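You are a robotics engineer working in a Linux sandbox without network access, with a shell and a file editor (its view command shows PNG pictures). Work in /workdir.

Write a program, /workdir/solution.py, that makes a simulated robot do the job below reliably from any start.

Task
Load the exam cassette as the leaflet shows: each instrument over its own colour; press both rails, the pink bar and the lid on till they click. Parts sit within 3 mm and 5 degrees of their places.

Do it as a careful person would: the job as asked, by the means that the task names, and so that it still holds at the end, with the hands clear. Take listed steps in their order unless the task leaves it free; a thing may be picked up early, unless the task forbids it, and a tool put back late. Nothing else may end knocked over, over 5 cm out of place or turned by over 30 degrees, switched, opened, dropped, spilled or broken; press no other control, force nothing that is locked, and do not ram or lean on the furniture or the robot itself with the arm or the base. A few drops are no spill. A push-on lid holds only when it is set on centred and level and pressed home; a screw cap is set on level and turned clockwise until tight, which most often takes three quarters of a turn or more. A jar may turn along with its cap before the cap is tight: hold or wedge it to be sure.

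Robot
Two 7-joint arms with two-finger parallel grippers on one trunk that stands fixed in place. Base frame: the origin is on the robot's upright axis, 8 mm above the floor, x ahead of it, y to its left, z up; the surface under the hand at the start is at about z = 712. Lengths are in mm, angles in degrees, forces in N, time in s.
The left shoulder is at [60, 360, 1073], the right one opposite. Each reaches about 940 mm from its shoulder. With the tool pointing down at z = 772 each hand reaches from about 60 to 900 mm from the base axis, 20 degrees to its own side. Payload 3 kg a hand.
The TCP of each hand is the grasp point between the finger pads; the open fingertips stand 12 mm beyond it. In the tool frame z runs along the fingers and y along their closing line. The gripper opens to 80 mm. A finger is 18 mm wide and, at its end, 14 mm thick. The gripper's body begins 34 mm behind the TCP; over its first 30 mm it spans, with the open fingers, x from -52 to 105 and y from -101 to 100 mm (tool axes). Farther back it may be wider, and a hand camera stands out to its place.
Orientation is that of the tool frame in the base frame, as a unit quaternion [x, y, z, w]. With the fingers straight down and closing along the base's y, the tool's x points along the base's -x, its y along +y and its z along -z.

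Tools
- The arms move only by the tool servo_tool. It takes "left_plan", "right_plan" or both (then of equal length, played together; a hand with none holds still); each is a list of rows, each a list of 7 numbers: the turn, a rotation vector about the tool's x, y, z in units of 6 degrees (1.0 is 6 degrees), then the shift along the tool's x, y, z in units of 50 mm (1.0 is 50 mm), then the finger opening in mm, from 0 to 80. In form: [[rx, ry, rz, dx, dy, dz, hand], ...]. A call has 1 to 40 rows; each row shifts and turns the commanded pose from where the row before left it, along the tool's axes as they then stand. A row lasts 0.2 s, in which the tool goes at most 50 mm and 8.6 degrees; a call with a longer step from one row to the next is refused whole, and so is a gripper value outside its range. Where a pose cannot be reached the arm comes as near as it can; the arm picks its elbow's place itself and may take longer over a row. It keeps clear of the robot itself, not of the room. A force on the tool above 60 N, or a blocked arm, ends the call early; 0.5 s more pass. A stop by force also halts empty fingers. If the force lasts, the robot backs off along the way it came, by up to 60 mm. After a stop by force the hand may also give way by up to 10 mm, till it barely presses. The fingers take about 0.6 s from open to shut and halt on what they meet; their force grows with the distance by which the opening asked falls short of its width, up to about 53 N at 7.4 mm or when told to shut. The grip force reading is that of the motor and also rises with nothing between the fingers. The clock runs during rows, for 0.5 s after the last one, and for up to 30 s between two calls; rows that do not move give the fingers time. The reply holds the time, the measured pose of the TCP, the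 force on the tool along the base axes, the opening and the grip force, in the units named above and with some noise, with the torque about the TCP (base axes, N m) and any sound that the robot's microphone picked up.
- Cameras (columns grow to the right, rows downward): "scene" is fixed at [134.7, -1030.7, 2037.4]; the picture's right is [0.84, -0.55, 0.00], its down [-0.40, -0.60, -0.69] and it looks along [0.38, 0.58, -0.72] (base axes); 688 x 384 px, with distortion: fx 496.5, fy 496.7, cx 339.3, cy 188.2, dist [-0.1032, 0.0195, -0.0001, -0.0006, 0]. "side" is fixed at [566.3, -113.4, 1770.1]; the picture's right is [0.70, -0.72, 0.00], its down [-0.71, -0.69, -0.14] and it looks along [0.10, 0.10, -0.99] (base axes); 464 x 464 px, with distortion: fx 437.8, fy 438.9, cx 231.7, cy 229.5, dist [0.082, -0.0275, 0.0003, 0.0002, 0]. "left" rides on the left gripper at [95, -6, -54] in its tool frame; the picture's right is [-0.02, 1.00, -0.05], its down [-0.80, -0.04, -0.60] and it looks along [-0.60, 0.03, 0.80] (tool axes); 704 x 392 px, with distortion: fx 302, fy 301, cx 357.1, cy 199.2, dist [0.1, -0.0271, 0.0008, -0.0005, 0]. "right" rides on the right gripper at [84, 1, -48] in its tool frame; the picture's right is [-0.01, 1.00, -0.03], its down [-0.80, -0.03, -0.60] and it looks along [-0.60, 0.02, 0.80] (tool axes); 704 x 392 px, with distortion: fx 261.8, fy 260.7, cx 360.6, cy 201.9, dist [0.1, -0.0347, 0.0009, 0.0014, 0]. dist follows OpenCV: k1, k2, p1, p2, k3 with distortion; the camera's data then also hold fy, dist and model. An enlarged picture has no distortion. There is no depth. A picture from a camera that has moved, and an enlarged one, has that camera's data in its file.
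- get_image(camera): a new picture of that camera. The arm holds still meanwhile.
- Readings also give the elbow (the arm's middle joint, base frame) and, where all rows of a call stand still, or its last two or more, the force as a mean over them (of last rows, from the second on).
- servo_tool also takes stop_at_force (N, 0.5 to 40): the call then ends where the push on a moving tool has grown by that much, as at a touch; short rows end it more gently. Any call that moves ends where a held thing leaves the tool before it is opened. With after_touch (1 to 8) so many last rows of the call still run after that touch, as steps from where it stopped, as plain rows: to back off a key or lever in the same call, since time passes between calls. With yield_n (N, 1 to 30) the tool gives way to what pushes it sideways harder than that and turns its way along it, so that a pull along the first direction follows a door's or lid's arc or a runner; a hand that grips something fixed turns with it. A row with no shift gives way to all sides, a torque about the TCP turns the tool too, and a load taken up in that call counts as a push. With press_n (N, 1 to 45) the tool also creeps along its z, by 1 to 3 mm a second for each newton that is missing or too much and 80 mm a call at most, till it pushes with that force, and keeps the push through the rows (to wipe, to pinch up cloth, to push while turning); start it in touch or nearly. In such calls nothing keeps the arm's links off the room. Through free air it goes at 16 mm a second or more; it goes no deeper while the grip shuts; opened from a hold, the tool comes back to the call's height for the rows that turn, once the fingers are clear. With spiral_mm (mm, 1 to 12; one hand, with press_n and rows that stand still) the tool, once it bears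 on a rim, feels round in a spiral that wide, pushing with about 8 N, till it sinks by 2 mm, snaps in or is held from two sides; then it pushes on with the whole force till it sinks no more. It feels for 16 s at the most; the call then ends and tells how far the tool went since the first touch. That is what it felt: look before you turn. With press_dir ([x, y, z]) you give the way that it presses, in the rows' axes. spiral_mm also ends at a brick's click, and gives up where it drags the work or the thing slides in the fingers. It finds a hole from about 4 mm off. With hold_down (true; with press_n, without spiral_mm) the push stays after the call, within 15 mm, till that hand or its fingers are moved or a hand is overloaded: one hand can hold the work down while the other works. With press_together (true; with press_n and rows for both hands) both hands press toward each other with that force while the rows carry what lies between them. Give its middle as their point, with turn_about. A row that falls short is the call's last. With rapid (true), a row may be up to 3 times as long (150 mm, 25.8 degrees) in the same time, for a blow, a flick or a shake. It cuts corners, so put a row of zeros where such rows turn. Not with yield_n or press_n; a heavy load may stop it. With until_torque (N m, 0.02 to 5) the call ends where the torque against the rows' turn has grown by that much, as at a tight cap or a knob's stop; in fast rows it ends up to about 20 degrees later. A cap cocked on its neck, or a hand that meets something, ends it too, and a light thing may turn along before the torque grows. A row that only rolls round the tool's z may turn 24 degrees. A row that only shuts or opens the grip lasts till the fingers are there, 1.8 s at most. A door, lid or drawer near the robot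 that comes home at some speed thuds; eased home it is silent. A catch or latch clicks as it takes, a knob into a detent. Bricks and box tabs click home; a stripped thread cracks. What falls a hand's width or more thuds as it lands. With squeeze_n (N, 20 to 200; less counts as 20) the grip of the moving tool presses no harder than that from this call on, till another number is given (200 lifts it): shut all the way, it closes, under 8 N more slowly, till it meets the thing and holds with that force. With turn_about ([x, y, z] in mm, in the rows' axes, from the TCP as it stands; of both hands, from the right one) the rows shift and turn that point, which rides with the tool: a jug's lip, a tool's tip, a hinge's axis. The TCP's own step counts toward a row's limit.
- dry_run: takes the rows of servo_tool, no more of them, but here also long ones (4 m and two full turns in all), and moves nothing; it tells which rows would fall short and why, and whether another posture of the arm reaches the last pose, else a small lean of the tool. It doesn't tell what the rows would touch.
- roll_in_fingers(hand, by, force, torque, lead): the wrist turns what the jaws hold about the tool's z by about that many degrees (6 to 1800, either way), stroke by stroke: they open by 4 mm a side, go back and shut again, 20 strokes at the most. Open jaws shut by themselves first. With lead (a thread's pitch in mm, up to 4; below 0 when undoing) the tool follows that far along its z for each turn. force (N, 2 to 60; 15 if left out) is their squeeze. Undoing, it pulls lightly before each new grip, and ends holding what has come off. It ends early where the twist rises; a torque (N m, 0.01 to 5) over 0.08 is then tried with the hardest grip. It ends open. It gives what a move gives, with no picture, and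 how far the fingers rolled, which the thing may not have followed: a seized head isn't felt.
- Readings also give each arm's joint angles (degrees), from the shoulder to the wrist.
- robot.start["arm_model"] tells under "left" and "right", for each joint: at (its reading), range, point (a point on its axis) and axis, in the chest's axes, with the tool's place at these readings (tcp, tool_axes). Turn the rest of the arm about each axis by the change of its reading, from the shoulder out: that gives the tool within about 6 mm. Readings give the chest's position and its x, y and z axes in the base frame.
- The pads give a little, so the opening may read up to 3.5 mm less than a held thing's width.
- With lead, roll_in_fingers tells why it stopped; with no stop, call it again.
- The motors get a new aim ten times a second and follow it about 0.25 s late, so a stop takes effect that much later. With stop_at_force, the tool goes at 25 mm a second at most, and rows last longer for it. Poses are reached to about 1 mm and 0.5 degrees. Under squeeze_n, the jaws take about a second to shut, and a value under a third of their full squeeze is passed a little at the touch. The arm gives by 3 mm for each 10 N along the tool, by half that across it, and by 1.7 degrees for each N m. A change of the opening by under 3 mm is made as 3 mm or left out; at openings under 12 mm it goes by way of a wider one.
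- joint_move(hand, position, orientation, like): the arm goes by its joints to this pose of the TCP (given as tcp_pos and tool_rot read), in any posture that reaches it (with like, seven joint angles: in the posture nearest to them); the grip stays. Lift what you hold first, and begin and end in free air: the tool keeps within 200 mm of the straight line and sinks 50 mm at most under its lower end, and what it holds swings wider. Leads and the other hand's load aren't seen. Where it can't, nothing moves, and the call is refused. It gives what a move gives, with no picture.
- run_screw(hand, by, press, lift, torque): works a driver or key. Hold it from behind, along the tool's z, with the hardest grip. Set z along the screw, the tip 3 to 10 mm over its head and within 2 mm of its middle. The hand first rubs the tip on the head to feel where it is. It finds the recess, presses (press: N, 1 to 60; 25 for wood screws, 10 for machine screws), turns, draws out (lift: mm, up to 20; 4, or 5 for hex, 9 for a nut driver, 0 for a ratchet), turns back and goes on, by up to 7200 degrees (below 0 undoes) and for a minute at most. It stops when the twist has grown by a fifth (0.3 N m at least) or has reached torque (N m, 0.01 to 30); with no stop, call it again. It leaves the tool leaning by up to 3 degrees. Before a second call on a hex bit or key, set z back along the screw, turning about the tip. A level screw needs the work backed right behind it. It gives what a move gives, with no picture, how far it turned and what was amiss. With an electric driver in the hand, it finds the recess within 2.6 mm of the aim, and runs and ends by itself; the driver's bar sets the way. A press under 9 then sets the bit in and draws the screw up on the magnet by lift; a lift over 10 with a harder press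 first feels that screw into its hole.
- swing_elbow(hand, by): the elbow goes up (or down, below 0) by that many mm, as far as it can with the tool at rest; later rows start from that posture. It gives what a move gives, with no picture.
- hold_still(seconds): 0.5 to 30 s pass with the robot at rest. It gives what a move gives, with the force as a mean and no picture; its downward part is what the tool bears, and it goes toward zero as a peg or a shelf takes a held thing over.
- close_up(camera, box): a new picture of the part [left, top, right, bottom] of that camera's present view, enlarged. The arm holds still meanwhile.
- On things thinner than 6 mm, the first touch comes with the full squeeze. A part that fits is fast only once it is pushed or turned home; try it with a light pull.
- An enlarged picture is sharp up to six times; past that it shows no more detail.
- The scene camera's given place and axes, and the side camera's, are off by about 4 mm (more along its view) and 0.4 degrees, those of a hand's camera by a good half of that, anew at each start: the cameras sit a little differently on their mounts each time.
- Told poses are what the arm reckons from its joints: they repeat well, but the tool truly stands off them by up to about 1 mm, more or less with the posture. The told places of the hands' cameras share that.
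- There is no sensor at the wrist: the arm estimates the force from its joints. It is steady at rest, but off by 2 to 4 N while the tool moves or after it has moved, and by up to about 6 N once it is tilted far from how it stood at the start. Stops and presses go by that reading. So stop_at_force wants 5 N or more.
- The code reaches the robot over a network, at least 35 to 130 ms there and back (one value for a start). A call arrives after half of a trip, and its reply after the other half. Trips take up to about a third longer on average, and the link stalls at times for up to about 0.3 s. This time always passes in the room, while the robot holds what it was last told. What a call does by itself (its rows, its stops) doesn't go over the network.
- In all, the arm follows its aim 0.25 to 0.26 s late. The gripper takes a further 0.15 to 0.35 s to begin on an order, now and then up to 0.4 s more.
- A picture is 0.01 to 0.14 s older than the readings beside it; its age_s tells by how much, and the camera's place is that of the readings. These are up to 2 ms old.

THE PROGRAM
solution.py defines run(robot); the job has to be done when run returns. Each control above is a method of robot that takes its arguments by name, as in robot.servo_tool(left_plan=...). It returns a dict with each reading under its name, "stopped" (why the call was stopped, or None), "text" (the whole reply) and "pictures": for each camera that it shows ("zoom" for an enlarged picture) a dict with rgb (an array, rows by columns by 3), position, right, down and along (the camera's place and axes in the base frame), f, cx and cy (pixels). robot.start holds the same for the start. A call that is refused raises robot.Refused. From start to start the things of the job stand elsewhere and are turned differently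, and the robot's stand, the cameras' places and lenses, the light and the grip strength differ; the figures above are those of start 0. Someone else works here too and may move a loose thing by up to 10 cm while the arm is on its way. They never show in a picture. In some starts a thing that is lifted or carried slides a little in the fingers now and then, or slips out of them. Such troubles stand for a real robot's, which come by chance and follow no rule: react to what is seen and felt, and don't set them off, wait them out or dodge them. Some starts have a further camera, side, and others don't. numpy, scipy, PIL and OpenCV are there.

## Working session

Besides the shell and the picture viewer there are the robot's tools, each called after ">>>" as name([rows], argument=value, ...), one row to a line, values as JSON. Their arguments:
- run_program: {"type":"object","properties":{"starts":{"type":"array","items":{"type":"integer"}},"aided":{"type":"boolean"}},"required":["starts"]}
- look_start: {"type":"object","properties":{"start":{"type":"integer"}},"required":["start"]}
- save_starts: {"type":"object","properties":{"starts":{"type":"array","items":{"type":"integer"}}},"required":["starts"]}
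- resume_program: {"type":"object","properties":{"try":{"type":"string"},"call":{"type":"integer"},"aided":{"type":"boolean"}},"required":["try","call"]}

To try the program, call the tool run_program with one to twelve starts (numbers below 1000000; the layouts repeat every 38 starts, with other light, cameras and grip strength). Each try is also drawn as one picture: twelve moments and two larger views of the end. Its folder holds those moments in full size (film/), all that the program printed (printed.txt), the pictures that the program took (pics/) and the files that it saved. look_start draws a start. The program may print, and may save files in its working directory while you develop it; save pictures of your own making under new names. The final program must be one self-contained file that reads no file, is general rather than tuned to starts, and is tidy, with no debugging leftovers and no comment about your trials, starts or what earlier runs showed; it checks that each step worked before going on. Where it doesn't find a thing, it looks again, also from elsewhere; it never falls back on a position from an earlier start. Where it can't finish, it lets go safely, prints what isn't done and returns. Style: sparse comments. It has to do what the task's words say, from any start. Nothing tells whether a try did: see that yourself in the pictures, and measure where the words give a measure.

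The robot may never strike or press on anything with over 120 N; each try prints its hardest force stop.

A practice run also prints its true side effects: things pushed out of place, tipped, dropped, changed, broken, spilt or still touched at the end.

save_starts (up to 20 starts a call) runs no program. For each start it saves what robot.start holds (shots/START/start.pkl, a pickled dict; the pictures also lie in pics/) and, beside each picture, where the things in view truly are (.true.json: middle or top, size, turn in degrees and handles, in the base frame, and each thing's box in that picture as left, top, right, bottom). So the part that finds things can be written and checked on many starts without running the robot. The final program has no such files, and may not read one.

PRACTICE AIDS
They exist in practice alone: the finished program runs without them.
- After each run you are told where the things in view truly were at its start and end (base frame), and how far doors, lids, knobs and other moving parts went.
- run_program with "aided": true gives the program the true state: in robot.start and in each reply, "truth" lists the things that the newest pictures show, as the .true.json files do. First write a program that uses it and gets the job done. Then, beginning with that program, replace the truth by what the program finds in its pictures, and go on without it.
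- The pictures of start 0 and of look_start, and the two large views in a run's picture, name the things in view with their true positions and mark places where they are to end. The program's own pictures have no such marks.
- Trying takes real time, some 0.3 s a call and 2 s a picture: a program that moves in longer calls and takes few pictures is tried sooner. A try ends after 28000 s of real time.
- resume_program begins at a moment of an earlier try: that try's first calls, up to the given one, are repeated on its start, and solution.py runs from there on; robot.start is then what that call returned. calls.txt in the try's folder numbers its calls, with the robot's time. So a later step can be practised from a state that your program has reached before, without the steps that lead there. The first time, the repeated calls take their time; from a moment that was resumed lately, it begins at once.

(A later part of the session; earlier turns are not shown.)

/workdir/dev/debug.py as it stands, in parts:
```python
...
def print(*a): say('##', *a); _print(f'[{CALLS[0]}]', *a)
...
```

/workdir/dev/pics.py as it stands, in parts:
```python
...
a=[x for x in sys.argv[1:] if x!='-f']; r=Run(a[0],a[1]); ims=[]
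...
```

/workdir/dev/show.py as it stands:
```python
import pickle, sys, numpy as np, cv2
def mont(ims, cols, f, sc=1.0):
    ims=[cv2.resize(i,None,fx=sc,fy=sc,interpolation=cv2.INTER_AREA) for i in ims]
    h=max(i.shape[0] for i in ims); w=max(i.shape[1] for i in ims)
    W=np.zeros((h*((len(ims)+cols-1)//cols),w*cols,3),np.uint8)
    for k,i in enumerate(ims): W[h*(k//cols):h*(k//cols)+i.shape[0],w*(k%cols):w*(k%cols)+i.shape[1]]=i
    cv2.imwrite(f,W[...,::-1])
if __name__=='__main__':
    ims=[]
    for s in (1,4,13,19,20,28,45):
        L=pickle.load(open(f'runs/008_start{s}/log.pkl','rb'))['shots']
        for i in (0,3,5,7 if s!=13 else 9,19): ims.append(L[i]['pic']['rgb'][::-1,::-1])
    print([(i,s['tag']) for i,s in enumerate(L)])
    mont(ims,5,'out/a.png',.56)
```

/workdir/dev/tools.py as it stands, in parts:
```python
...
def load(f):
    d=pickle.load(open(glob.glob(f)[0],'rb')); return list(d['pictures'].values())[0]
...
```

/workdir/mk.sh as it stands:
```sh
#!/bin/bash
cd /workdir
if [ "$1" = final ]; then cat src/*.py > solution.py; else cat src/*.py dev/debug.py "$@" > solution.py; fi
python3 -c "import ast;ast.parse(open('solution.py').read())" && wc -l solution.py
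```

```bash
cd /workdir && sed -n 421,900p src/g_job.py
```

```text
        tool = self.hover(arm, seat, 40)
        around = np.vstack([self.cassette.rim(), self.cassette.filling()])
        height = next((h for h in range(34, 0, -1) if clearance(tool + Z * (h - 1), around, arm.gap + 4) < 0.8), 1)
        arm.feel(tool + Z * height)
        height = (arm.pose.p - tool.p)[2] + 1.5 if arm.stopped else height
        tool = self.measure(arm, seat, (self.cassette.pose * seat)(grid((-55, 55), (-45, 45), (0, height))))
        arm.settle(tool + Z * height, 0.15)
        self.let_go(arm, 4)
        part.pose = self.cassette.pose * seat

    def set_on(self, arm, seat):
        """Sets a part on its seat, with no more of a push than the grip can bear."""
        part = arm.load
        entry = max(RIM * part.scale - seat.p[2] + part.stand, 0) + 4
        for aside in (0 * X, 0 * X, X, -X, 0.8 * Y, -0.8 * Y):
            tool = self.hover(arm, seat, entry + 8) + self.cassette.pose.R @ aside
            arm.settle(tool + Z * entry)
            if entry > 25 and arm.feel(tool + Z * 11) < 2:
                arm.settle(tool + Z * 11)
            if not arm.stopped and arm.feel(tool + Z * -3, 2) < 7:
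                if not arm.clicked:
                    arm.press(12)
                arm.press(2)
                arm.move(arm.pose + Z * 0.8)
                self.let_go(arm, 10)
                part.clicked, part.pressed = arm.clicked, False
                return
        raise Mishap(f"the {part.name} does not go on")

    def press_home(self, part):
        """Presses on the middle of the part with the shut fingers until it clicks."""
        top = part.pose(Z * part.half[2])
        options = []
        for arm, yaw, lean in itertools.product(self.arms, (0, 180), (0, 0.1, 0.2)):
            tool = Pose(top, aim(heading(part.pose.x) + yaw, arm.outward(top) * lean - Z)) * Pose(-Z * TIP)
            options.append((arm.strain(tool) + 20 * lean + (arm is not self.busy), arm, tool))
        strain, arm, tool = min(options, key=first)
        if strain == np.inf:
            raise Mishap(f"the {part.name} is out of reach")
        arm.opening, arm.clicked = 0, False
        self.go(arm, tool + Z * 20)
        if arm.feel(tool + Z * -5, 2) < 9:
            for force in (12, 22, 32, 39, 45, 53):
                if not arm.clicked:
                    arm.press(force)
            arm.press(2)
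        self.withdraw(arm)
        part.clicked, part.pressed = arm.clicked, True

    def seat_under(self, part):
        """The free seat on which the part lies, if there is one."""
        pose = self.cassette.pose.inv() * part.pose
        return next((seat for seat in self.free_seats(part) if norm(flat(pose.p - seat.p)) < 2.8 and pose.p[2] - seat.p[2] < 4.5
                     and pose.x @ seat.x > 0.9975 and pose.z[2] > 0.99), None)

    def install(self, part):
        """Takes the part one step toward its seat; tells whether it is seen to be there."""
        self.locate(part)
        seat = self.seat_under(part)
        if seat and part.clicked == part.clicks:
            part.seat = seat
            self.cassette.contents.append(part)
            return True
        if seat and not part.pressed:
            self.press_home(part)
            return False
        if isinstance(part, Lid) and not seat:
            self.check_cassette()
        arm, index = self.take(part, self.goals(part, self.cassette.pose))
        if not arm:
            self.set_aside(part)
            return False
        if isinstance(part, Lid):
            self.floor = self.home.p[2] + RIM + 37
        (self.set_on if part.clicks else self.lay_in)(arm, self.free_seats(part)[index])
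        return False

    def review(self):
        """Looks the loaded instruments over, and takes those that have left their notches off the list."""
        cassette = self.cassette
        for x in vec(-48, 48) * cassette.scale:
            views = self.look([cassette.pose((x + s, 0, 17)) for s in (-25, 25)], 180, [heading(cassette.pose.y)])
            if not self.track_cassette(views):
                raise Mishap("the cassette is no longer where it was")
            for part in [part for part in cassette.contents if not part.clicks and part.seat.p[0] * x > 0]:
                if not part.bedded(views, cassette.pose * part.seat):
                    part.pose, part.seat = cassette.pose * part.seat, None
                    cassette.contents.remove(part)
        return True

    def fetch_cassette(self):
        """Draws the cassette to the front of the board, where the fingers can come straight down into it."""
        self.check_cassette()
        cassette = self.cassette
        if norm(cassette.pose.p - self.work.p) < 10 and cassette.pose.x @ self.work.x > 0.997:
            return True
        way = [cassette.pose + (self.work.p - cassette.pose.p) * t for t in (0.25, 0.5, 0.75)] + [self.work]
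        for part in self.loose():
            points = part.pose(part.hull)
            inside = (abs(cassette.pose.local(part.pose.p)[:2]) < vec(107, 93) * cassette.scale).all()
            if not inside and any((abs(pose.local(points)[:, :2] + (0, 10)) < vec(114, 108) * cassette.scale).all(1).any()
                                  for pose in way):
                self.locate(part)
                self.set_aside(part)
                return False
        grips = [Pose(vec(0, -91.6, RIM - 3) * cassette.scale, way.R @ FACING_DOWN) for way in Part.turns]
        strain, arm, grip = min([(arm.strain(cassette.pose * grip) + arm.strain(self.work * grip) + (arm is not self.busy),
                                  arm, grip) for arm in self.arms for grip in grips], key=first)
        if strain == np.inf:
            raise Stuck("the cassette is out of reach")
        arm.opening = 16
        self.go(arm, cassette.pose * grip + Z * 30)
        if self.track_cassette([arm.shoot()]) and arm.feel(cassette.pose * grip) < 4:
            arm.fingers(0)
            if 1 < arm.gap < 6:
                arm.follow(arm.path(arm.pose, self.work * cassette.pose.inv() * arm.pose, 5), stop_at_force=20)
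                cassette.pose = level((*(arm.pose * grip.inv()).p[:2], cassette.pose.p[2]), heading(self.work.x))
            arm.fingers(16)
        self.withdraw(arm)
        return False

    def return_cassette(self):
        """Pushes the closed cassette back to where it stood."""
        lid, cassette = self.parts[-1], self.cassette
        distance = -self.home.local(cassette.pose.p)[1]
        if distance < 10:
            return True
        tool = Pose(cassette.pose((0, -96.5 * cassette.scale - 17, 28)), aim(heading(self.home.y)))
        end = tool + self.home.y * (distance + 8)
        arm = min(self.arms, key=lambda arm: arm.strain(end) + (arm is not self.busy))
        arm.opening = 80
        self.go(arm, tool + Z * 35)
        if arm.feel(tool) < 3:
            arm.follow(arm.path(arm.pose, end, 5), stop_at_force=20)
            lid.pose += self.home.y * (distance - (end.p - arm.pose.p) @ self.home.y)
            arm.move(arm.pose + self.home.y * -12)
        self.withdraw(arm)
        self.locate(lid)
        return False

    def free_hands(self):
        for arm in self.arms:
            with contextlib.suppress(Mishap):
                if arm.load:
                    goals = [*self.spots(arm.load), arm.load.pose]
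                    cost, index = self.best_goal(arm, arm.hold, goals)
                    if cost < np.inf:
                        self.put_down(arm, goals[index])
            if arm.load:
                with contextlib.suppress(Mishap):
                    arm.feel(arm.pose + Z * (self.home.p[2] - arm.pose.p[2]))
                    self.let_go(arm, 10)
            self.withdraw(arm)

    def until_done(self, step, *arguments):
        for _ in range(10):
            try:
                if step(*arguments):
                    return
            except Mishap as mishap:
                print(f"Trying again: {mishap}.")
                self.free_hands()
                if step == self.install and not self.parts[-1].clicked:
                    self.until_done(self.fetch_cassette)
        raise Stuck("a step kept failing")

    def do(self):
        self.survey()
        self.until_done(self.fetch_cassette)
        rails = self.parts[:2]
        for rail in rails:
            self.locate(rail)
        self.parts[:2] = sorted(rails, key=lambda rail: self.plan(rail, rail.pose, self.goals(rail, self.work))[0])
        for part in self.parts[:-2]:
            self.until_done(self.install, part)
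        self.until_done(self.review)
        for part in self.parts:
            if part.seat is None:
                self.until_done(self.install, part)
        self.until_done(self.return_cassette)


def run(robot):
    job = Job(robot)
    try:
        job.do()
        print("The cassette is loaded and closed.")
    except (Stuck, Mishap, robot.Refused) as reason:
        missing = [part.name for part in job.parts if part.seat is None] if job.parts else ["everything"]
        print(f"Stopped: {reason}. Not done: {', '.join(missing) or 'putting the cassette back'}.")
        job.free_hands()
    for arm in job.arms:
        with contextlib.suppress(Mishap, robot.Refused):
            arm.travel(arm.rest, job.floor)
```

```bash
cd /workdir && ./mk.sh && cat dev/rep.py dev/tr.sh dev/pics.py dev/lib.py && df -h /workdir | tail -1 && du -sh runs/*
```

```text
1561 solution.py
# rep.py run [start]: the unusual lines of the traces
import sys,glob,re
for d in sorted(glob.glob(f'/workdir/runs/{sys.argv[1]}_start{sys.argv[2] if len(sys.argv)>2 else "*"}')):
    print('==',d.split('/')[-1]); low={}; seat=[]; k=0
    for l in open(d+'/trace.txt'):
        l=l.rstrip(); show=False
        m=re.search(r'fit (\w+) (.*?) \[.*?\] (\d\.\d\d) x(\d+) \[(.*?)\] \[(.*?)\]',l)
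        if m:
            who,name,sh=m[1],m[2],float(m[3]); dp=max(abs(float(x)) for x in m[5].split()); dr=max(abs(float(x)) for x in m[6].split())
            low.setdefault(who,[]).append(sh)
            show=(who=='check_hold' and (dp>1.8 or dr>1.8 or sh<.5)) or (who=='track_cassette' and sh>.2 and (sh<.6 or dp>2.5)) or (who=='pick' and (sh<.65 or dp>2)) or (who=='inspect' and sh<.7) or (who=='bedded' and sh<.7)
        elif ' slide ' in l: show=abs(float(l.split()[-2]))>2 or float(l.split()[-1])<.08
        elif 'text' in l: show='heard: snap' not in l and 'touch' not in l and not re.search(r"\['stops so far[^']*'\]",l)
        elif '##' in l or 'SCORE' in l: show='loaded and closed' not in l
        elif 'feel' in l: show='STOP' in l and 'set_on' not in l and 'press_home' not in l and 'put_down' not in l
        elif re.search('press 53',l): show=True
        elif 'seat_under' in l and 'True' in l:
            v=[float(x) for x in re.findall(r'-?\d+\.\d*',l)]; seat.append(f'{sum(x*x for x in v[:3])**.5:.1f}')
        if show:
            k+=1
            if k<12 or 'SCORE' in l: print('  ',re.sub(r'\s+',' ',l)[:190])

#!/bin/bash
# tr.sh run start from to
awk -F'[][]' -v a=$3 -v b=$4 '$2>=a && $2<=b' /workdir/runs/$1_start$2/trace.txt | grep -v "stops so far[^']*'\] gap" | sed 's/  */ /g; s/ instrument//; s/track_cassette cassette/cass/; s/-0\. /0 /g; s/-0\.\]/0]/g' | cut -c1-${5:-150}
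# pics.py run start cols scale n... [-f]: montage of shots, with fits drawn if -f
from lib import *
a=[x for x in sys.argv[1:] if x!='-f']; r=Run(a[0],a[1]); ims=[]
for n in map(int,a[4:]):
    v=r.view(n); im=np.ascontiguousarray(v.lens['rgb'].copy())
    if '-f' in sys.argv:
        for f in r.fits:
            if n in f['views'] and f['pose']: im=draw(v,shape_of(f) if f['name']!='cassette' else None,Pose(*f['pose']),0.8,covers_of(f),im=im)
    cv2.putText(im,str(n),(5,20),0,.6,(255,0,0),2); ims.append(im)
mont(ims,int(a[2]),'/workdir/out/a.png',float(a[3]))
import glob, pickle, sys, json
exec(''.join(open(f).read() for f in sorted(glob.glob('/workdir/src/*.py'))))
from show import mont
def log(s, run='008'):
    return pickle.load(open(f'/workdir/runs/{run}_start{s}/log.pkl','rb'))
def views(L):
    fix={'left':np.zeros(6),'right':np.zeros(6)}
    V=[]
    for s in L['shots']:
        v=View(s['pic'],fix[s['side']],Pose(s['p'],s['R']),s['gap']); v.side=s['side']; v.tag=s['tag']; V.append(v)
    return V,fix
def truth(L,name): return [t for t in L['truth'] if name in t['name']]
np.set_printoptions(suppress=True,linewidth=200)
def rectv(v,o,ex,ey,xr,yr,s,g=10,gain=150):
    xs=np.arange(xr[0],xr[1],1/s); ys=np.arange(yr[1],yr[0],-1/s)
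    A,B=np.meshgrid(xs,ys); im=np.clip(v.colour_at(o+A[...,None]*ex+B[...,None]*ey)*gain,0,255).astype(np.uint8)
    if g:
        for x in range(int(np.ceil(xr[0]/g))*g,int(xr[1]),g):
            for y in range(int(np.ceil(yr[0]/g))*g,int(yr[1]),g):
                cv2.drawMarker(im,(int((x-xr[0])*s),int((yr[1]-y)*s)),(255,0,0),cv2.MARKER_CROSS,5)
            cv2.putText(im,str(x),(int((x-xr[0])*s)-10,12),0,.4,(255,255,0))
        for y in range(int(np.ceil(yr[0]/g))*g,int(yr[1]),g): cv2.putText(im,str(y),(0,int((yr[1]-y)*s)+4),0,.4,(255,255,0))
    return im
def calibrated(st):
    L=log(st); V,fix=views(L); res=pickle.load(open('/workdir/dev/ba1.pkl','rb'))
    for side in fix: fix[side][:]=res[st,side][0]
    _,p,R,k=res[st,'right']
    return L,V,Pose(p,R),(k+res[st,'left'][3])/2
def draw(v,shape=None,pose=None,window=1,covers=(),gain=150,im=None):
    if im is None: im=np.clip(v.rgb*gain,0,255).astype(np.uint8).copy()
    if shape is not None:
        m=Match(v,shape,pose,window,covers)
        if len(m.points):
            uv=v.project(pose(m.points))
            for a,b,f in zip(uv,m.target,m.found):
                cv2.circle(im,tuple((a*16).astype(int)),20,(255,255,0) if f else (255,0,0),-1,cv2.LINE_AA,4)
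                if f: cv2.line(im,tuple((a*16).astype(int)),tuple((b*16).astype(int)),(255,0,255),1,cv2.LINE_AA,4)
    return im
def shots(run):
    L=pickle.load(open(glob.glob(f'/workdir/runs/{run}*/log.pkl')[0],'rb')); V=[]
    for s in L['shots']:
        v=View(s['pic'],s['fix'],Pose(s['p'],s['R']),s['gap']); v.side=s['side']; v.tag=s['tag']; v.C=Pose(*s['C']); v.k=s['k']; V.append(v)
    return V
from PIL import Image
class Run:
    def __init__(s,run,st=None):
        s.dir=glob.glob(f'/workdir/runs/{run}_start{st if st is not None else "*"}')[0]
        s.L=pickle.load(open(s.dir+'/log.pkl','rb')); s.S={x['n']:x for x in s.L['shots']}; s.fits=s.L['fits']; s.cache={}
        fs=sorted([f for f in glob.glob(s.dir+'/pics/*.png') if '/000_' not in f],key=lambda f:int(f.split('/')[-1].split('_')[0]))
        if 'SCORE' in open(s.dir+'/trace.txt').read(): fs=fs[:-len(glob.glob(s.dir+'/pics/000_*.png'))]
        if len(fs)!=len(s.S): print('pictures',len(fs),'shots',len(s.S))
        s.files=dict(zip(list(s.S)[::-1],fs[::-1]))
    def view(s,n):
        if n not in s.cache:
            x=s.S[n]; f=[s.files[n]]
            pic=dict(x['pic'],rgb=np.array(Image.open(f[0]).convert('RGB')))
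            v=View(pic,x['fix'],Pose(x['p'],x['R']),x['gap']); v.n=n; v.side=x['side']; s.cache[n]=v
        return s.cache[n]
    def fit_at(s,n,name=None): return [f for f in s.fits if f['views'][-1]==n and (name is None or name in f['name'])]
def shape_of(f):
    k=f['k']; n=f['name']
    if n=='rail': return Rail(k)
    if n=='pink bar': return Bar(k)
    if n=='lid': return Lid(k)
    if n=='cassette':
        c=Cassette(Pose(*f['starts'][0]),k,np.arange(8))
        for name,p,R in f['contents']:
            q=shape_of(dict(k=k,name=name)); q.seat=Pose(p,R); c.contents.append(q)
        return c
    col=n.split()[0]; return Instrument(k,col,SLOTS[list(COLOURS).index(col)])
def covers_of(f): return [(b,Pose(p,R)) for b,p,R in f['covers']]
/dev/vda        252G  3.4G   78G   5% /
38M	runs/020_start20
45M	runs/020_start3
52M	runs/020_start34
56M	runs/020_start41
47M	runs/020_start45
47M	runs/020_start49
35M	runs/021_start4
31M	runs/021_start45
31M	runs/021_start49
32M	runs/021_start9
18M	runs/022_start49
19M	runs/023_start49
45M	runs/024_start20
60M	runs/024_start34
51M	runs/024_start40
46M	runs/024_start49
58M	runs/025_start46
81M	runs/025_start51
50M	runs/025_start53
53M	runs/025_start54
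52M	runs/025_start57
54M	runs/025_start61
17M	runs/025_start66
53M	runs/025_start70
23M	runs/026_start49
19M	runs/026_start9
48M	runs/027_start38
65M	runs/027_start39
54M	runs/027_start51
50M	runs/027_start65
24M	runs/027_start66
80M	runs/027_start73
51M	runs/028_start38
55M	runs/028_start39
53M	runs/028_start66
58M	runs/028_start79
55M	runs/028_start80
51M	runs/028_start81
55M	runs/028_start82
57M	runs/028_start83
21M	runs/029_start49
```

>>> run_program(starts=[123,124,126,128,131,132,135,136,138], aided=true)

```text
start 123: the program ran to its end; ended at 655 s after 395 calls; force stops 0; side effects: none; picture: runs/030_start123/film.png
truly, at the start (base frame, mm): mouth mirror middle [822.0, 137.0, 732.0], turned -102.0 degrees; sickle explorer middle [838.0, 264.0, 732.0], turned 78.0 degrees; pocket gauge middle [799.0, 77.0, 732.0], turned -102.0 degrees; gum curette middle [831.0, 233.0, 732.0], turned 78.0 degrees; spoon excavator middle [825.0, 202.0, 732.0], turned -102.0 degrees; amalgam packer middle [805.0, 108.0, 732.0], turned -102.0 degrees; liner applicator middle [844.0, 296.0, 732.0], turned 78.0 degrees; composite paddle middle [818.0, 171.0, 732.0], turned -102.0 degrees; notched rail middle [577.0, -299.0, 728.0], turned 76.0 degrees; notched rail middle [623.0, -308.0, 728.0], turned -102.0 degrees; hold-down bar middle [648.0, -35.0, 725.0], turned 75.0 degrees; slotted cassette lid middle [757.0, -336.0, 733.0], turned -102.0 degrees; exam cassette middle [782.0, -75.0, 738.0], turned -102.0 degrees; cassette set-up board middle [758.0, -70.0, 725.0], turned -102.0 degrees
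truly, at the end (base frame, mm): mouth mirror middle [808.0, 3.0, 736.0], turned -102.0 degrees; sickle explorer middle [793.0, -18.0, 736.0], turned 78.0 degrees; pocket gauge middle [788.0, -40.0, 736.0], turned -102.0 degrees; gum curette middle [783.0, -63.0, 736.0], turned 78.0 degrees; spoon excavator middle [778.0, -86.0, 736.0], turned -102.0 degrees; amalgam packer middle [773.0, -109.0, 736.0], turned -102.0 degrees; liner applicator middle [768.0, -131.0, 736.0], turned 78.0 degrees; composite paddle middle [764.0, -154.0, 736.0], turned -102.0 degrees; notched rail middle [740.0, -66.0, 732.0], turned 78.0 degrees; notched rail middle [821.0, -83.0, 732.0], turned -102.0 degrees; slotted cassette lid middle [780.0, -75.0, 763.0], turned 78.0 degrees
[389] The cassette is loaded and closed.

start 124: the program ran to its end; ended at 725 s after 446 calls; force stops 0; side effects: none; picture: runs/030_start124/film.png
truly, at the start (base frame, mm): mouth mirror middle [809.0, 179.0, 743.0], turned -89.0 degrees; sickle explorer middle [797.0, 272.0, 743.0], turned -89.0 degrees; pocket gauge middle [800.0, 116.0, 743.0], turned -89.0 degrees; gum curette middle [795.0, 335.0, 743.0], turned 91.0 degrees; spoon excavator middle [797.0, 241.0, 743.0], turned -89.0 degrees; amalgam packer middle [800.0, 147.0, 743.0], turned -89.0 degrees; liner applicator middle [796.0, 304.0, 743.0], turned 91.0 degrees; composite paddle middle [798.0, 210.0, 743.0], turned -89.0 degrees; notched rail middle [663.0, -330.0, 735.0], turned 99.0 degrees; notched rail middle [718.0, -291.0, 739.0], turned -89.0 degrees; hold-down bar middle [654.0, -32.0, 735.0], turned 94.0 degrees; slotted cassette lid middle [853.0, -287.0, 743.0], turned -89.0 degrees; exam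 cassette middle [818.0, -32.0, 748.0], turned -89.0 degrees; cassette set-up board middle [795.0, -33.0, 735.0], turned -89.0 degrees
truly, at the end (base frame, mm): mouth mirror middle [824.0, 48.0, 746.0], turned -175.0 degrees; sickle explorer middle [814.0, 25.0, 746.0], turned -89.0 degrees; pocket gauge middle [814.0, 2.0, 746.0], turned -89.0 degrees; gum curette middle [815.0, -21.0, 746.0], turned 91.0 degrees; spoon excavator middle [816.0, -43.0, 746.0], turned -89.0 degrees; amalgam packer middle [816.0, -66.0, 746.0], turned -89.0 degrees; liner applicator middle [816.0, -89.0, 746.0], turned 91.0 degrees; composite paddle middle [816.0, -111.0, 746.0], turned -89.0 degrees; notched rail middle [775.0, -33.0, 743.0], turned 91.0 degrees; notched rail middle [855.0, -31.0, 743.0], turned -89.0 degrees; slotted cassette lid middle [815.0, -32.0, 773.0], turned 91.0 degrees
[440] The cassette is loaded and closed.

start 126: the program ran to its end; ended at 731 s after 421 calls; force stops 0; side effects: none; picture: runs/030_start126/film.png
truly, at the start (base frame, mm): mouth mirror middle [792.0, 94.0, 747.0], turned -90.0 degrees; sickle explorer middle [782.0, 224.0, 747.0], turned -90.0 degrees; pocket gauge middle [781.0, 29.0, 747.0], turned -90.0 degrees; gum curette middle [782.0, 257.0, 747.0], turned 90.0 degrees; spoon excavator middle [782.0, 159.0, 747.0], turned -90.0 degrees; amalgam packer middle [781.0, 62.0, 747.0], turned -90.0 degrees; liner applicator middle [782.0, 192.0, 747.0], turned -90.0 degrees; composite paddle middle [782.0, 127.0, 747.0], turned -90.0 degrees; notched rail middle [631.0, -396.0, 743.0], turned 89.0 degrees; notched rail middle [683.0, -391.0, 743.0], turned -90.0 degrees; hold-down bar middle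 [626.0, 13.0, 739.0], turned -104.0 degrees; slotted cassette lid middle [823.0, -391.0, 748.0], turned -90.0 degrees; cassette set-up board middle [770.0, -125.0, 739.0], turned -90.0 degrees; exam cassette middle [795.0, -125.0, 753.0], turned -90.0 degrees
truly, at the end (base frame, mm): sickle explorer middle [794.0, -65.0, 751.0], turned -90.0 degrees; gum curette middle [795.0, -112.0, 751.0], turned 90.0 degrees; spoon excavator middle [795.0, -135.0, 751.0], turned -91.0 degrees; amalgam packer middle [793.0, -159.0, 751.0], turned -90.0 degrees; liner applicator middle [793.0, -183.0, 751.0], turned -91.0 degrees; composite paddle middle [792.0, -206.0, 751.0], turned -90.0 degrees; notched rail middle [752.0, -123.0, 747.0], turned 90.0 degrees; notched rail middle [836.0, -124.0, 747.0], turned -90.0 degrees; slotted cassette lid middle [794.0, -124.0, 778.0], turned -90.0 degrees
[415] The cassette is loaded and closed.

start 128: the program ran to its end; ended at 716 s after 447 calls; force stops 0; side effects: none; picture: runs/030_start128/film.png
truly, at the start (base frame, mm): mouth mirror middle [789.0, 225.0, 749.0], turned -81.0 degrees; sickle explorer middle [764.0, 317.0, 749.0], turned -81.0 degrees; pocket gauge middle [788.0, 161.0, 749.0], turned -81.0 degrees; gum curette middle [755.0, 379.0, 749.0], turned 99.0 degrees; spoon excavator middle [769.0, 286.0, 749.0], turned -81.0 degrees; amalgam packer middle [784.0, 192.0, 749.0], turned -81.0 degrees; liner applicator middle [760.0, 348.0, 749.0], turned 99.0 degrees; composite paddle middle [774.0, 254.0, 749.0], turned -81.0 degrees; notched rail middle [706.0, -259.0, 746.0], turned -79.0 degrees; notched rail middle [759.0, -255.0, 746.0], turned -81.0 degrees; hold-down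 bar middle [640.0, 54.0, 742.0], turned 88.0 degrees; slotted cassette lid middle [893.0, -234.0, 750.0], turned -81.0 degrees; cassette set-up board middle [802.0, 12.0, 742.0], turned -81.0 degrees; exam cassette middle [825.0, 16.0, 755.0], turned -81.0 degrees
truly, at the end (base frame, mm): mouth mirror middle [821.0, 98.0, 753.0], turned -81.0 degrees; pocket gauge middle [818.0, 50.0, 753.0], turned -81.0 degrees; gum curette middle [822.0, 28.0, 753.0], turned 99.0 degrees; spoon excavator middle [824.0, 5.0, 753.0], turned -81.0 degrees; amalgam packer middle [827.0, -17.0, 753.0], turned -81.0 degrees; liner applicator middle [832.0, -40.0, 753.0], turned 99.0 degrees; composite paddle middle [835.0, -62.0, 753.0], turned -81.0 degrees; notched rail middle [863.0, 23.0, 750.0], turned -81.0 degrees; notched rail middle [782.0, 10.0, 750.0], turned -81.0 degrees; hold-down bar middle [823.0, 17.0, 765.0], turned 99.0 degrees; slotted cassette lid middle [823.0, 17.0, 780.0], turned -81.0 degrees
[441] The cassette is loaded and closed.

start 131: the program ran to its end; ended at 769 s after 426 calls; force stops 0; side effects: none; picture: runs/030_start131/film.png
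truly, at the start (base frame, mm): mouth mirror middle [813.0, 153.0, 737.0], turned -85.0 degrees; sickle explorer middle [794.0, 244.0, 737.0], turned -85.0 degrees; pocket gauge middle [808.0, 91.0, 737.0], turned -85.0 degrees; gum curette middle [791.0, 275.0, 737.0], turned -85.0 degrees; spoon excavator middle [797.0, 214.0, 737.0], turned -85.0 degrees; amalgam packer middle [805.0, 122.0, 737.0], turned -85.0 degrees; liner applicator middle [788.0, 306.0, 737.0], turned -85.0 degrees; composite paddle middle [799.0, 183.0, 737.0], turned -85.0 degrees; notched rail middle [699.0, -316.0, 733.0], turned -83.0 degrees; notched rail middle [756.0, -313.0, 733.0], turned -85.0 degrees; hold-down bar middle [713.0, -97.0, 729.0], turned 102.0 degrees; slotted cassette lid middle [888.0, -300.0, 737.0], turned -85.0 degrees
truly, at the end (base frame, mm): mouth mirror middle [839.0, 27.0, 740.0], turned -85.0 degrees; pocket gauge middle [832.0, -19.0, 740.0], turned -85.0 degrees; gum curette middle [835.0, -41.0, 740.0], turned -85.0 degrees; spoon excavator middle [838.0, -63.0, 740.0], turned -85.0 degrees; amalgam packer middle [837.0, -86.0, 740.0], turned -85.0 degrees; liner applicator middle [840.0, -108.0, 740.0], turned -85.0 degrees; composite paddle middle [843.0, -130.0, 740.0], turned -84.0 degrees; notched rail middle [875.0, -48.0, 737.0], turned -85.0 degrees; notched rail middle [796.0, -56.0, 737.0], turned -85.0 degrees; slotted cassette lid middle [836.0, -52.0, 766.0], turned -85.0 degrees
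[420] The cassette is loaded and closed.

start 132: the program ran to its end; ended at 848 s after 462 calls; force stops 0; side effects: none; picture: runs/030_start132/film.png
truly, at the start (base frame, mm): mouth mirror middle [805.0, 103.0, 735.0], turned -87.0 degrees; sickle explorer middle [788.0, 232.0, 735.0], turned -87.0 degrees; pocket gauge middle [797.0, 38.0, 735.0], turned -87.0 degrees; gum curette middle [786.0, 265.0, 735.0], turned 93.0 degrees; spoon excavator middle [791.0, 168.0, 735.0], turned -87.0 degrees; amalgam packer middle [796.0, 71.0, 735.0], turned -87.0 degrees; liner applicator middle [789.0, 200.0, 735.0], turned -87.0 degrees; composite paddle middle [793.0, 135.0, 735.0], turned -87.0 degrees; notched rail middle [649.0, -377.0, 728.0], turned 74.0 degrees; notched rail middle [723.0, -384.0, 731.0], turned -87.0 degrees; hold-down bar middle [662.0, -104.0, 727.0], turned 89.0 degrees; slotted cassette lid middle [862.0, -377.0, 736.0], turned -87.0 degrees; cassette set-up board middle [795.0, -115.0, 727.0], turned -87.0 degrees; exam cassette middle [820.0, -114.0, 741.0], turned -87.0 degrees
truly, at the end (base frame, mm): mouth mirror middle [824.0, -31.0, 739.0], turned -87.0 degrees; pocket gauge middle [815.0, -79.0, 739.0], turned -87.0 degrees; gum curette middle [818.0, -102.0, 739.0], turned 93.0 degrees; spoon excavator middle [817.0, -126.0, 739.0], turned -87.0 degrees; amalgam packer middle [819.0, -149.0, 739.0], turned -87.0 degrees; liner applicator middle [821.0, -173.0, 739.0], turned -87.0 degrees; composite paddle middle [822.0, -196.0, 739.0], turned -87.0 degrees; notched rail middle [776.0, -116.0, 735.0], turned 93.0 degrees; notched rail middle [859.0, -111.0, 735.0], turned -87.0 degrees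; slotted cassette lid middle [817.0, -114.0, 766.0], turned 93.0 degrees
[456] The cassette is loaded and closed.

start 135: the program ran to its end; ended at 749 s after 433 calls; force stops 0; side effects: none; picture: runs/030_start135/film.png
truly, at the start (base frame, mm): mouth mirror middle [782.0, 155.0, 741.0], turned -82.0 degrees; sickle explorer middle [759.0, 245.0, 741.0], turned -82.0 degrees; pocket gauge middle [780.0, 93.0, 741.0], turned -82.0 degrees; gum curette middle [755.0, 275.0, 741.0], turned -82.0 degrees; spoon excavator middle [764.0, 215.0, 741.0], turned -82.0 degrees; amalgam packer middle [776.0, 123.0, 741.0], turned -82.0 degrees; liner applicator middle [751.0, 306.0, 741.0], turned -82.0 degrees; composite paddle middle [768.0, 184.0, 741.0], turned -82.0 degrees; notched rail middle [701.0, -318.0, 737.0], turned -82.0 degrees; notched rail middle [745.0, -312.0, 737.0], turned -82.0 degrees; hold-down bar middle [652.0, -90.0, 733.0], turned -84.0 degrees; slotted cassette lid middle [876.0, -294.0, 741.0], turned -82.0 degrees; exam cassette middle [814.0, -49.0, 746.0], turned -82.0 degrees; cassette set-up board middle [791.0, -52.0, 733.0], turned -82.0 degrees
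truly, at the end (base frame, mm): mouth mirror middle [811.0, 29.0, 745.0], turned -82.0 degrees; pocket gauge middle [807.0, -17.0, 745.0], turned -82.0 degrees; gum curette middle [810.0, -38.0, 745.0], turned -82.0 degrees; spoon excavator middle [813.0, -61.0, 745.0], turned -82.0 degrees; amalgam packer middle [817.0, -83.0, 745.0], turned -82.0 degrees; liner applicator middle [820.0, -105.0, 745.0], turned -82.0 degrees; composite paddle middle [820.0, -128.0, 745.0], turned -82.0 degrees; notched rail middle [772.0, -55.0, 741.0], turned -82.0 degrees; notched rail middle [850.0, -44.0, 741.0], turned -82.0 degrees; hold-down bar middle [811.0, -50.0, 756.0], turned -82.0 degrees; slotted cassette lid middle [811.0, -50.0, 770.0], turned 98.0 degrees
[427] The cassette is loaded and closed.

start 136: the program ran to its end; ended at 735 s after 439 calls; force stops 0; side effects: none; picture: runs/030_start136/film.png
truly, at the start (base frame, mm): mouth mirror middle [822.0, 133.0, 739.0], turned -94.0 degrees; sickle explorer middle [820.0, 261.0, 739.0], turned -94.0 degrees; pocket gauge middle [808.0, 70.0, 739.0], turned -94.0 degrees; gum curette middle [822.0, 293.0, 739.0], turned 86.0 degrees; spoon excavator middle [816.0, 197.0, 739.0], turned -94.0 degrees; amalgam packer middle [810.0, 102.0, 739.0], turned -94.0 degrees; liner applicator middle [818.0, 229.0, 739.0], turned -94.0 degrees; composite paddle middle [814.0, 165.0, 739.0], turned -94.0 degrees; notched rail middle [617.0, -382.0, 732.0], turned -103.0 degrees; notched rail middle [687.0, -335.0, 735.0], turned -94.0 degrees; hold-down bar middle [637.0, 3.0, 732.0], turned 95.0 degrees; slotted cassette lid middle [824.0, -344.0, 740.0], turned -94.0 degrees; cassette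 set-up board middle [788.0, -80.0, 732.0], turned -94.0 degrees; exam cassette middle [812.0, -82.0, 745.0], turned -94.0 degrees
truly, at the end (base frame, mm): sickle explorer middle [815.0, -24.0, 743.0], turned -93.0 degrees; pocket gauge middle [814.0, -48.0, 743.0], turned -93.0 degrees; gum curette middle [812.0, -71.0, 743.0], turned 86.0 degrees; spoon excavator middle [809.0, -94.0, 743.0], turned -93.0 degrees; amalgam packer middle [809.0, -117.0, 743.0], turned -93.0 degrees; liner applicator middle [807.0, -140.0, 743.0], turned -94.0 degrees; composite paddle middle [806.0, -163.0, 743.0], turned -93.0 degrees; notched rail middle [769.0, -80.0, 739.0], turned -94.0 degrees; notched rail middle [851.0, -85.0, 739.0], turned -94.0 degrees; slotted cassette lid middle [810.0, -82.0, 770.0], turned -94.0 degrees
[433] The cassette is loaded and closed.

start 138: the program ran to its end; ended at 714 s after 437 calls; force stops 0; side effects: none; picture: runs/030_start138/film.png
truly, at the start (base frame, mm): mouth mirror middle [778.0, 213.0, 739.0], turned -87.0 degrees; sickle explorer middle [763.0, 307.0, 739.0], turned -87.0 degrees; pocket gauge middle [771.0, 149.0, 739.0], turned -87.0 degrees; gum curette middle [761.0, 339.0, 739.0], turned 93.0 degrees; spoon excavator middle [764.0, 276.0, 739.0], turned -87.0 degrees; amalgam packer middle [770.0, 181.0, 739.0], turned -87.0 degrees; liner applicator middle [759.0, 371.0, 739.0], turned 93.0 degrees; composite paddle middle [766.0, 244.0, 739.0], turned -87.0 degrees; notched rail middle [631.0, -348.0, 732.0], turned -77.0 degrees; notched rail middle [701.0, -265.0, 735.0], turned -87.0 degrees; hold-down bar middle [626.0, 63.0, 732.0], turned 98.0 degrees; slotted cassette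 lid middle [837.0, -258.0, 740.0], turned -87.0 degrees; cassette set-up board middle [770.0, -2.0, 732.0], turned -87.0 degrees; exam cassette middle [794.0, 0.0, 745.0], turned -87.0 degrees
truly, at the end (base frame, mm): sickle explorer middle [790.0, 59.0, 743.0], turned -87.0 degrees; pocket gauge middle [792.0, 36.0, 743.0], turned -86.0 degrees; gum curette middle [794.0, 13.0, 743.0], turned 94.0 degrees; spoon excavator middle [795.0, -10.0, 743.0], turned -86.0 degrees; amalgam packer middle [797.0, -33.0, 743.0], turned -87.0 degrees; liner applicator middle [798.0, -56.0, 743.0], turned 93.0 degrees; composite paddle middle [800.0, -79.0, 743.0], turned -86.0 degrees; notched rail middle [754.0, -1.0, 739.0], turned -86.0 degrees; notched rail middle [835.0, 4.0, 739.0], turned -86.0 degrees; slotted cassette lid middle [794.0, 2.0, 770.0], turned 93.0 degrees
[431] The cassette is loaded and closed.
```

```bash
cd /workdir && python3 dev/rep.py 030
```

```text
== 030_start123
   [391] SCORE (1.6, 0, 'mirror') (1.2, 0, 'paddle') yaw 0 unseen 0 home [ 0.6 -1.6]
== 030_start124
   [125] fit check_hold rail [124, 125] 0.73 x30 [-1.7 -5. 0.4] [-1.3 -0.2 -4.4]
   [442] SCORE (1.3, 0, 'paddle') (1.1, 4, 'mirror') yaw 4 unseen 0 home [-0.3 -4. ]
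== 030_start126
   [129] fit track_cassette cassette [127, 129] 0.86 x1 [-0.8 4. -0. ] [-0. 0. -0.2]
   [417] SCORE (3.1, 0, 'mirror') (2.2, 0, 'paddle') yaw 1 unseen 0 home [-1.3 -0.1]
== 030_start128
   [443] SCORE (1.5, 0, 'packer') (1.3, 0, 'mirror') yaw 0 unseen 0 home [-2. -2.]
== 030_start131
   [422] SCORE (2.0, 0, 'packer') (1.2, 0, 'gauge') yaw 1 unseen 0 home [-0.3 -0.5]
== 030_start132
   [115] fit check_hold rail [114, 115] 0.83 x1 [-1.4 -2.3 -0.4] [ 0.2 0.2 -2. ]
   [458] SCORE (1.6, 0, 'curette') (1.5, 0, 'mirror') yaw 0 unseen 0 home [-0.5 -3.2]
== 030_start135
   [429] SCORE (2.1, 0, 'paddle') (2.0, 0, 'explorer') yaw 0 unseen 0 home [ 0.2 -3.3]
== 030_start136
   [435] SCORE (1.8, 1, 'gauge') (1.7, 1, 'paddle') yaw 1 unseen 0 home [-0.1 -2.1]
== 030_start138
   [392] fit track_cassette cassette [392] 0.71 x1 [ 1. -2.7 -0. ] [-0. 0. -0.4]
   [433] SCORE (1.8, 1, 'paddle') (1.4, 1, 'rail') yaw 1 unseen 0 home [-2. -0.4]
```

```bash
cd /workdir && cat dev/x_roll.py dev/tips.py dev/x_flip.py; grep -n "red\|white" runs/030_start126/trace.txt | cut -c1-170
```

```text
def _review(self):
    C = self.cassette.pose; k = self.cassette.scale; rows = []
    arm = self.arms[0]; arm.opening = 80
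    target = C((0, -68 * k, 17.4 * k)); ims = []
    for s in (-1, 1):
        self.go(arm, arm.view_pose(target + C.x * s * 95 + C.y * 55, 230, heading(C.y), self.floor)[1])
        v = arm.shoot(); self.track_cassette([v]); P = self.cassette.pose
        v = arm.shoot(P(grid((-100, 100), (-85, -45), [17]) * k))
        A, B = np.meshgrid(np.arange(-95, 95, 1 / 9), np.arange(-48, -82, -1 / 9))
        ims.append(v.colour_at(P(np.stack([A, B, 0 * A + 17.4], -1) * k)).mean(-1))
    im = np.clip(np.stack([ims[0], ims[1], ims[1]], -1) * 230, 0, 255).astype(np.uint8)
    cv2.imwrite('tips.png', im)
    v = arm.shoot(P(grid((-100, -50), (50, 90), [17]) * k)); cv2.imwrite('mirror.png', cv2.resize(v.lens['rgb'][::-1, ::-1, ::-1], (240, len(im) // 2)))
    raise Stuck('experiment over')
Job.review = _review
# tips.py RUN [e]: tips; with e only mirror, orange and paddle
import sys,glob,cv2,numpy as np
ims=[]
for d in sorted(glob.glob(f'/workdir/runs/{sys.argv[1]}_start*/tips.png')):
    a=cv2.imread(d); m=cv2.imread(d.replace('tips','mirror')); a[-len(m):,:200]=m[:,:200]
    if len(sys.argv)>2: a=np.hstack([a[:,:400],a[:,-190:]])
    cv2.putText(a,d.split('/')[-2],(5,20),0,.8,(0,255,255),2); ims.append(a)
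c=3 if len(sys.argv)>2 else 1
while len(ims)%c: ims.append(ims[0]*0)
cv2.imwrite('/workdir/out/a.png',cv2.resize(np.vstack([np.hstack(ims[i:i+c]) for i in range(0,len(ims),c)]),None,fx=.65,fy=.65,interpolation=cv2.INTER_AREA))
def _fetch(self):
    k = self.cassette.scale; H = self.home; arm = self.arms[1]; arm.opening = 80; rows = []
    for p in self.parts[2:10]:
        if p.name[:3] not in ('red', 'yel', 'pur', 'whi'): continue
        self.locate(p); tiles = []
        for e in (-1, 1):
            for side in (0, 0.7):
                t = p.pose(X * e * 75 * k); eye = t + unit(Z + p.pose.y * side - H.y * 0.15) * 150
                R = aim(heading(H.y) + 180, arm.outward(t) * 0.55 - Z) if 0 else aim(heading(H.y), arm.outward(t) * 0.7 - Z)
                self.go(arm, arm.raised(Pose(eye - R @ arm.camera.mount.p, R), self.floor))
                v = arm.shoot(p.pose(grid((e * 55, e * 100), (-14, 14), [0]) * k))
                look = unit(p.pose.local(v.pose.p) * vec(0, 1, 1)); lat = np.cross(look, X)
                A, B = np.meshgrid(e * np.arange(55, 97, 1 / 8), np.arange(12, -12, -1 / 8))
                im = np.ascontiguousarray(np.clip(v.colour_at(p.pose((A[..., None] * X + B[..., None] * lat) * k)) * 200, 0, 255).astype(np.uint8)[..., ::-1])
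                for x in range(60, 97, 10):
                    for y in (-10, -5, 0, 5, 10): cv2.circle(im, ((x - 55) * 8, (12 - y) * 8), 1, (0, 0, 255), -1)
                d = unit(p.pose.local(v.pose.p) - X * e * 75 * k)
                cv2.putText(im, f'{p.name[:3]} {e} eye {d.round(2).tolist()}', (3, 12), 0, .4, (255, 0, 0)); tiles.append(im)
        rows.append(np.hstack(tiles))
    cv2.imwrite('flip.png', np.vstack(rows))
    raise Stuck('experiment over')
Job.fetch_cassette = _fetch
7:      red instrument [-217.  -12.   12.] yaw 90 tilt 0 
14:      white instrument [-251.   -12.2   12. ] yaw 90 tilt 0 
83:[135]   fit inspect red instrument [133, 135] 0.99 x1 [-3.7  1.4  2.1] [-4.8  0.3 -0.4]
85:[135]   fit inspect white instrument [133, 135] 1.00 x1 [-4.  -0.2  2.8] [ 3.2 -0.7 -0.7]
86:[135] seat_under red instrument False [-134.9  107.2   -3.1] [-0.   0.3  0.5]
87:[135] pick red instrument [-218.4  -15.7   14.1] yaw 90 tilt 0 strain 0.0 left lean 0 yaw 0 at [-0.  -0.   9.2]
88:[137]   fit pick red instrument [137] 0.95 x1 [-0.   0.1 -0. ] [0. 0. 0.]
91:[143]   slide check_hold red instrument [143] -0.2 0.35
94:[145]   slide check_hold red instrument [145] 0.2 0.50
97:[148] let_go red instrument [ -82.5 -123.8   42.3] yaw 90 tilt 0
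100:[154]   slide bedded red instrument [152, 154] 1.5 0.29
101:[154] seat_under red instrument True [-0.   1.5  0. ] [0. 0. 0.]
158:[227]   fit inspect white instrument [225, 227] 0.99 x1 [ 0.1 -0.   0.6] [-0.2  0.1  0.6]
209:[307]   fit inspect white instrument [305, 307] 0.99 x1 [ 0.2  0.1 -0.2] [-8.2 -0.3 -0.2]
210:[307] seat_under white instrument False [-332.8  107.    -2. ] [ 0.  -0.9  0.5]
211:[307] pick white instrument [-250.8  -16.    15.2] yaw 90 tilt 1 strain 0.3 left lean 29 yaw -180 at [-4.3 -0.   8.1]
212:[309]   fit pick white instrument [309] 0.88 x1 [ 1.9 -0.3  0. ] [0. 0. 0.]
215:[314]   slide check_hold white instrument [314] 0.2 0.42
218:[316]   slide check_hold white instrument [316] 0.2 0.46
221:[320] let_go white instrument [  82.5 -125.1   44.5] yaw 90 tilt 0
224:[328]   slide bedded white instrument [326, 328] -0.8 0.39
225:[328] seat_under white instrument True [ 0.  -0.8  0. ] [0. 0. 0.]
227:[332]   slide bedded red instrument [330, 332] 1.5 0.25
235:[336]   slide bedded white instrument [334, 336] -0.8 0.47
```

```bash
cd /workdir/dev && export OMP_NUM_THREADS=1; python3 pics.py 030 126 2 1 137 145 152 316 && python3 -c "
import cv2;print(cv2.imread('/workdir/out/a.png').shape)"
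```

```text
(784, 1408, 3)
```

View /workdir/out/a.png

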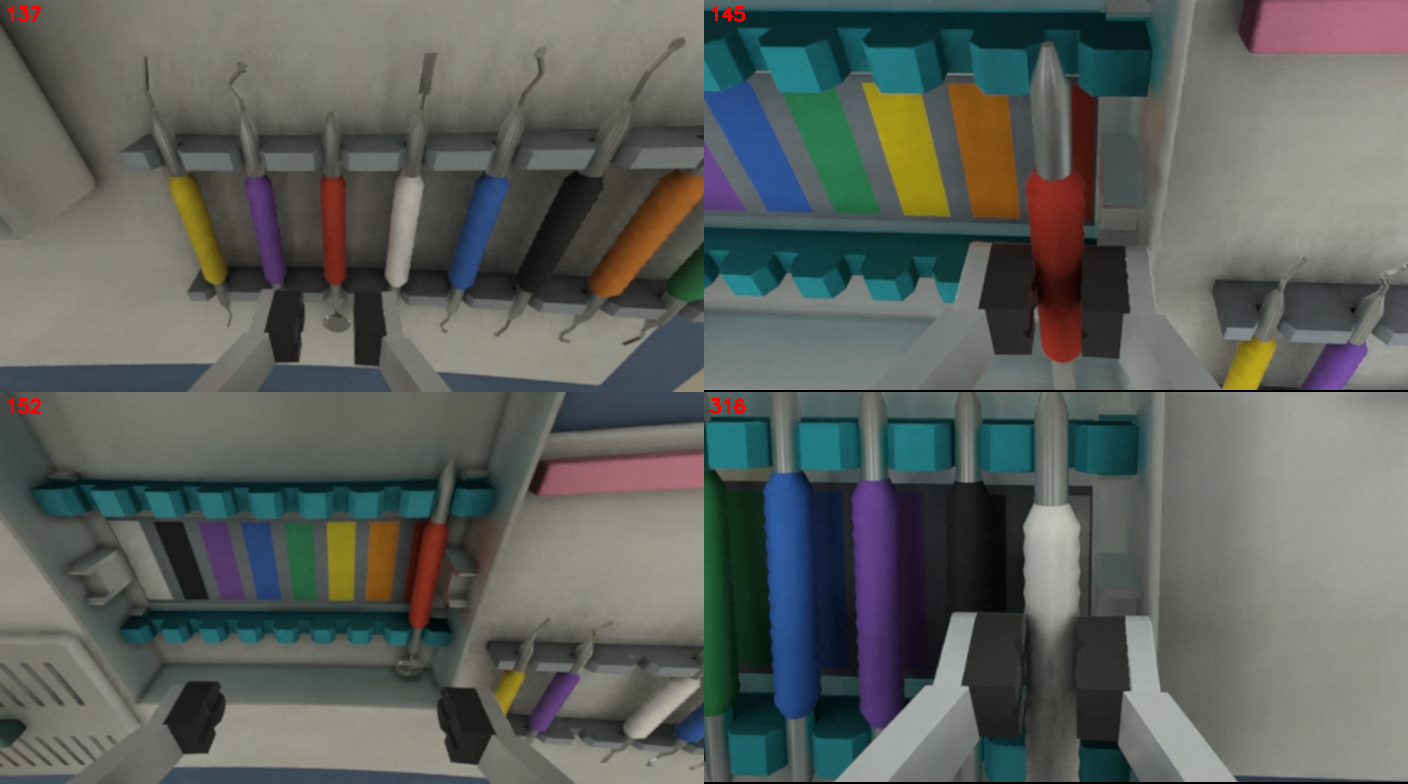

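```bash
cd /workdir && ls runs/030_start126 runs/030_start126/film | head -40; ls runs/030_start126/pics | tail -8; ls shots | head -50 | tr '\n' ' '; python3 -c "
import json,glob
f=sorted(glob.glob('/workdir/shots/0/pics/*.true.json'))[0]; d=json.load(open(f)); print(json.dumps(d)[:900])"
```

```text
runs/030_start126:
calls.txt
film
film.png
log.pkl
pics
printed.txt
solution.py
trace.txt

runs/030_start126/film:
00_0s.png
01_26s.png
02_63s.png
03_93s.png
04_134s.png
05_170s.png
06_242s.png
07_302s.png
08_430s.png
09_539s.png
10_704s.png
11_731s.png
467_scene.json
467_scene.png
468_right.json
468_right.png
469_left.json
469_left.png
470_side.json
470_side.png
0 1 10 11 12 13 14 15 16 17 18 19 2 20 21 22 23 24 25 26 27 28 29 3 30 31 32 33 34 35 36 37 4 5 6 7 8 9 {"time_s": 0.0, "things": [{"name": "mouth mirror", "centre": [774.0, 184.0, 733.0], "size": [17.0, 11.0, 139.0], "yaw": -76.0, "tilt": 90, "foot_top_z": [727.0, 738.0], "box": [210, 211, 261, 276]}, {"name": "sickle explorer", "centre": [741.0, 274.0, 733.0], "size": [11.0, 11.0, 150.0], "yaw": 104.0, "tilt": 90, "foot_top_z": [727.0, 738.0], "box": [269, 184, 314, 260]}, {"name": "pocket gauge", "centre": [780.0, 120.0, 733.0], "size": [11.0, 11.0, 150.0], "yaw": -76.0, "tilt": 90, "foot_top_z": [727.0, 738.0], "box": [160, 212, 219, 283]}, {"name": "gum curette", "centre": [733.0, 305.0, 733.0], "size": [11.0, 11.0, 150.0], "yaw": 104.0, "tilt": 90, "foot_top_z": [727.0, 738.0], "box": [295, 179, 331, 256]}, {"name": "spoon excavator", "centre": [748.0, 243.0, 733.0], "size": [11.0, 11.0, 150.0], "yaw": -76.0, "tilt": 90, "foot_top_z": [727.0, 738.0], "box": [248, 190, 294, 264]}, {"n
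```

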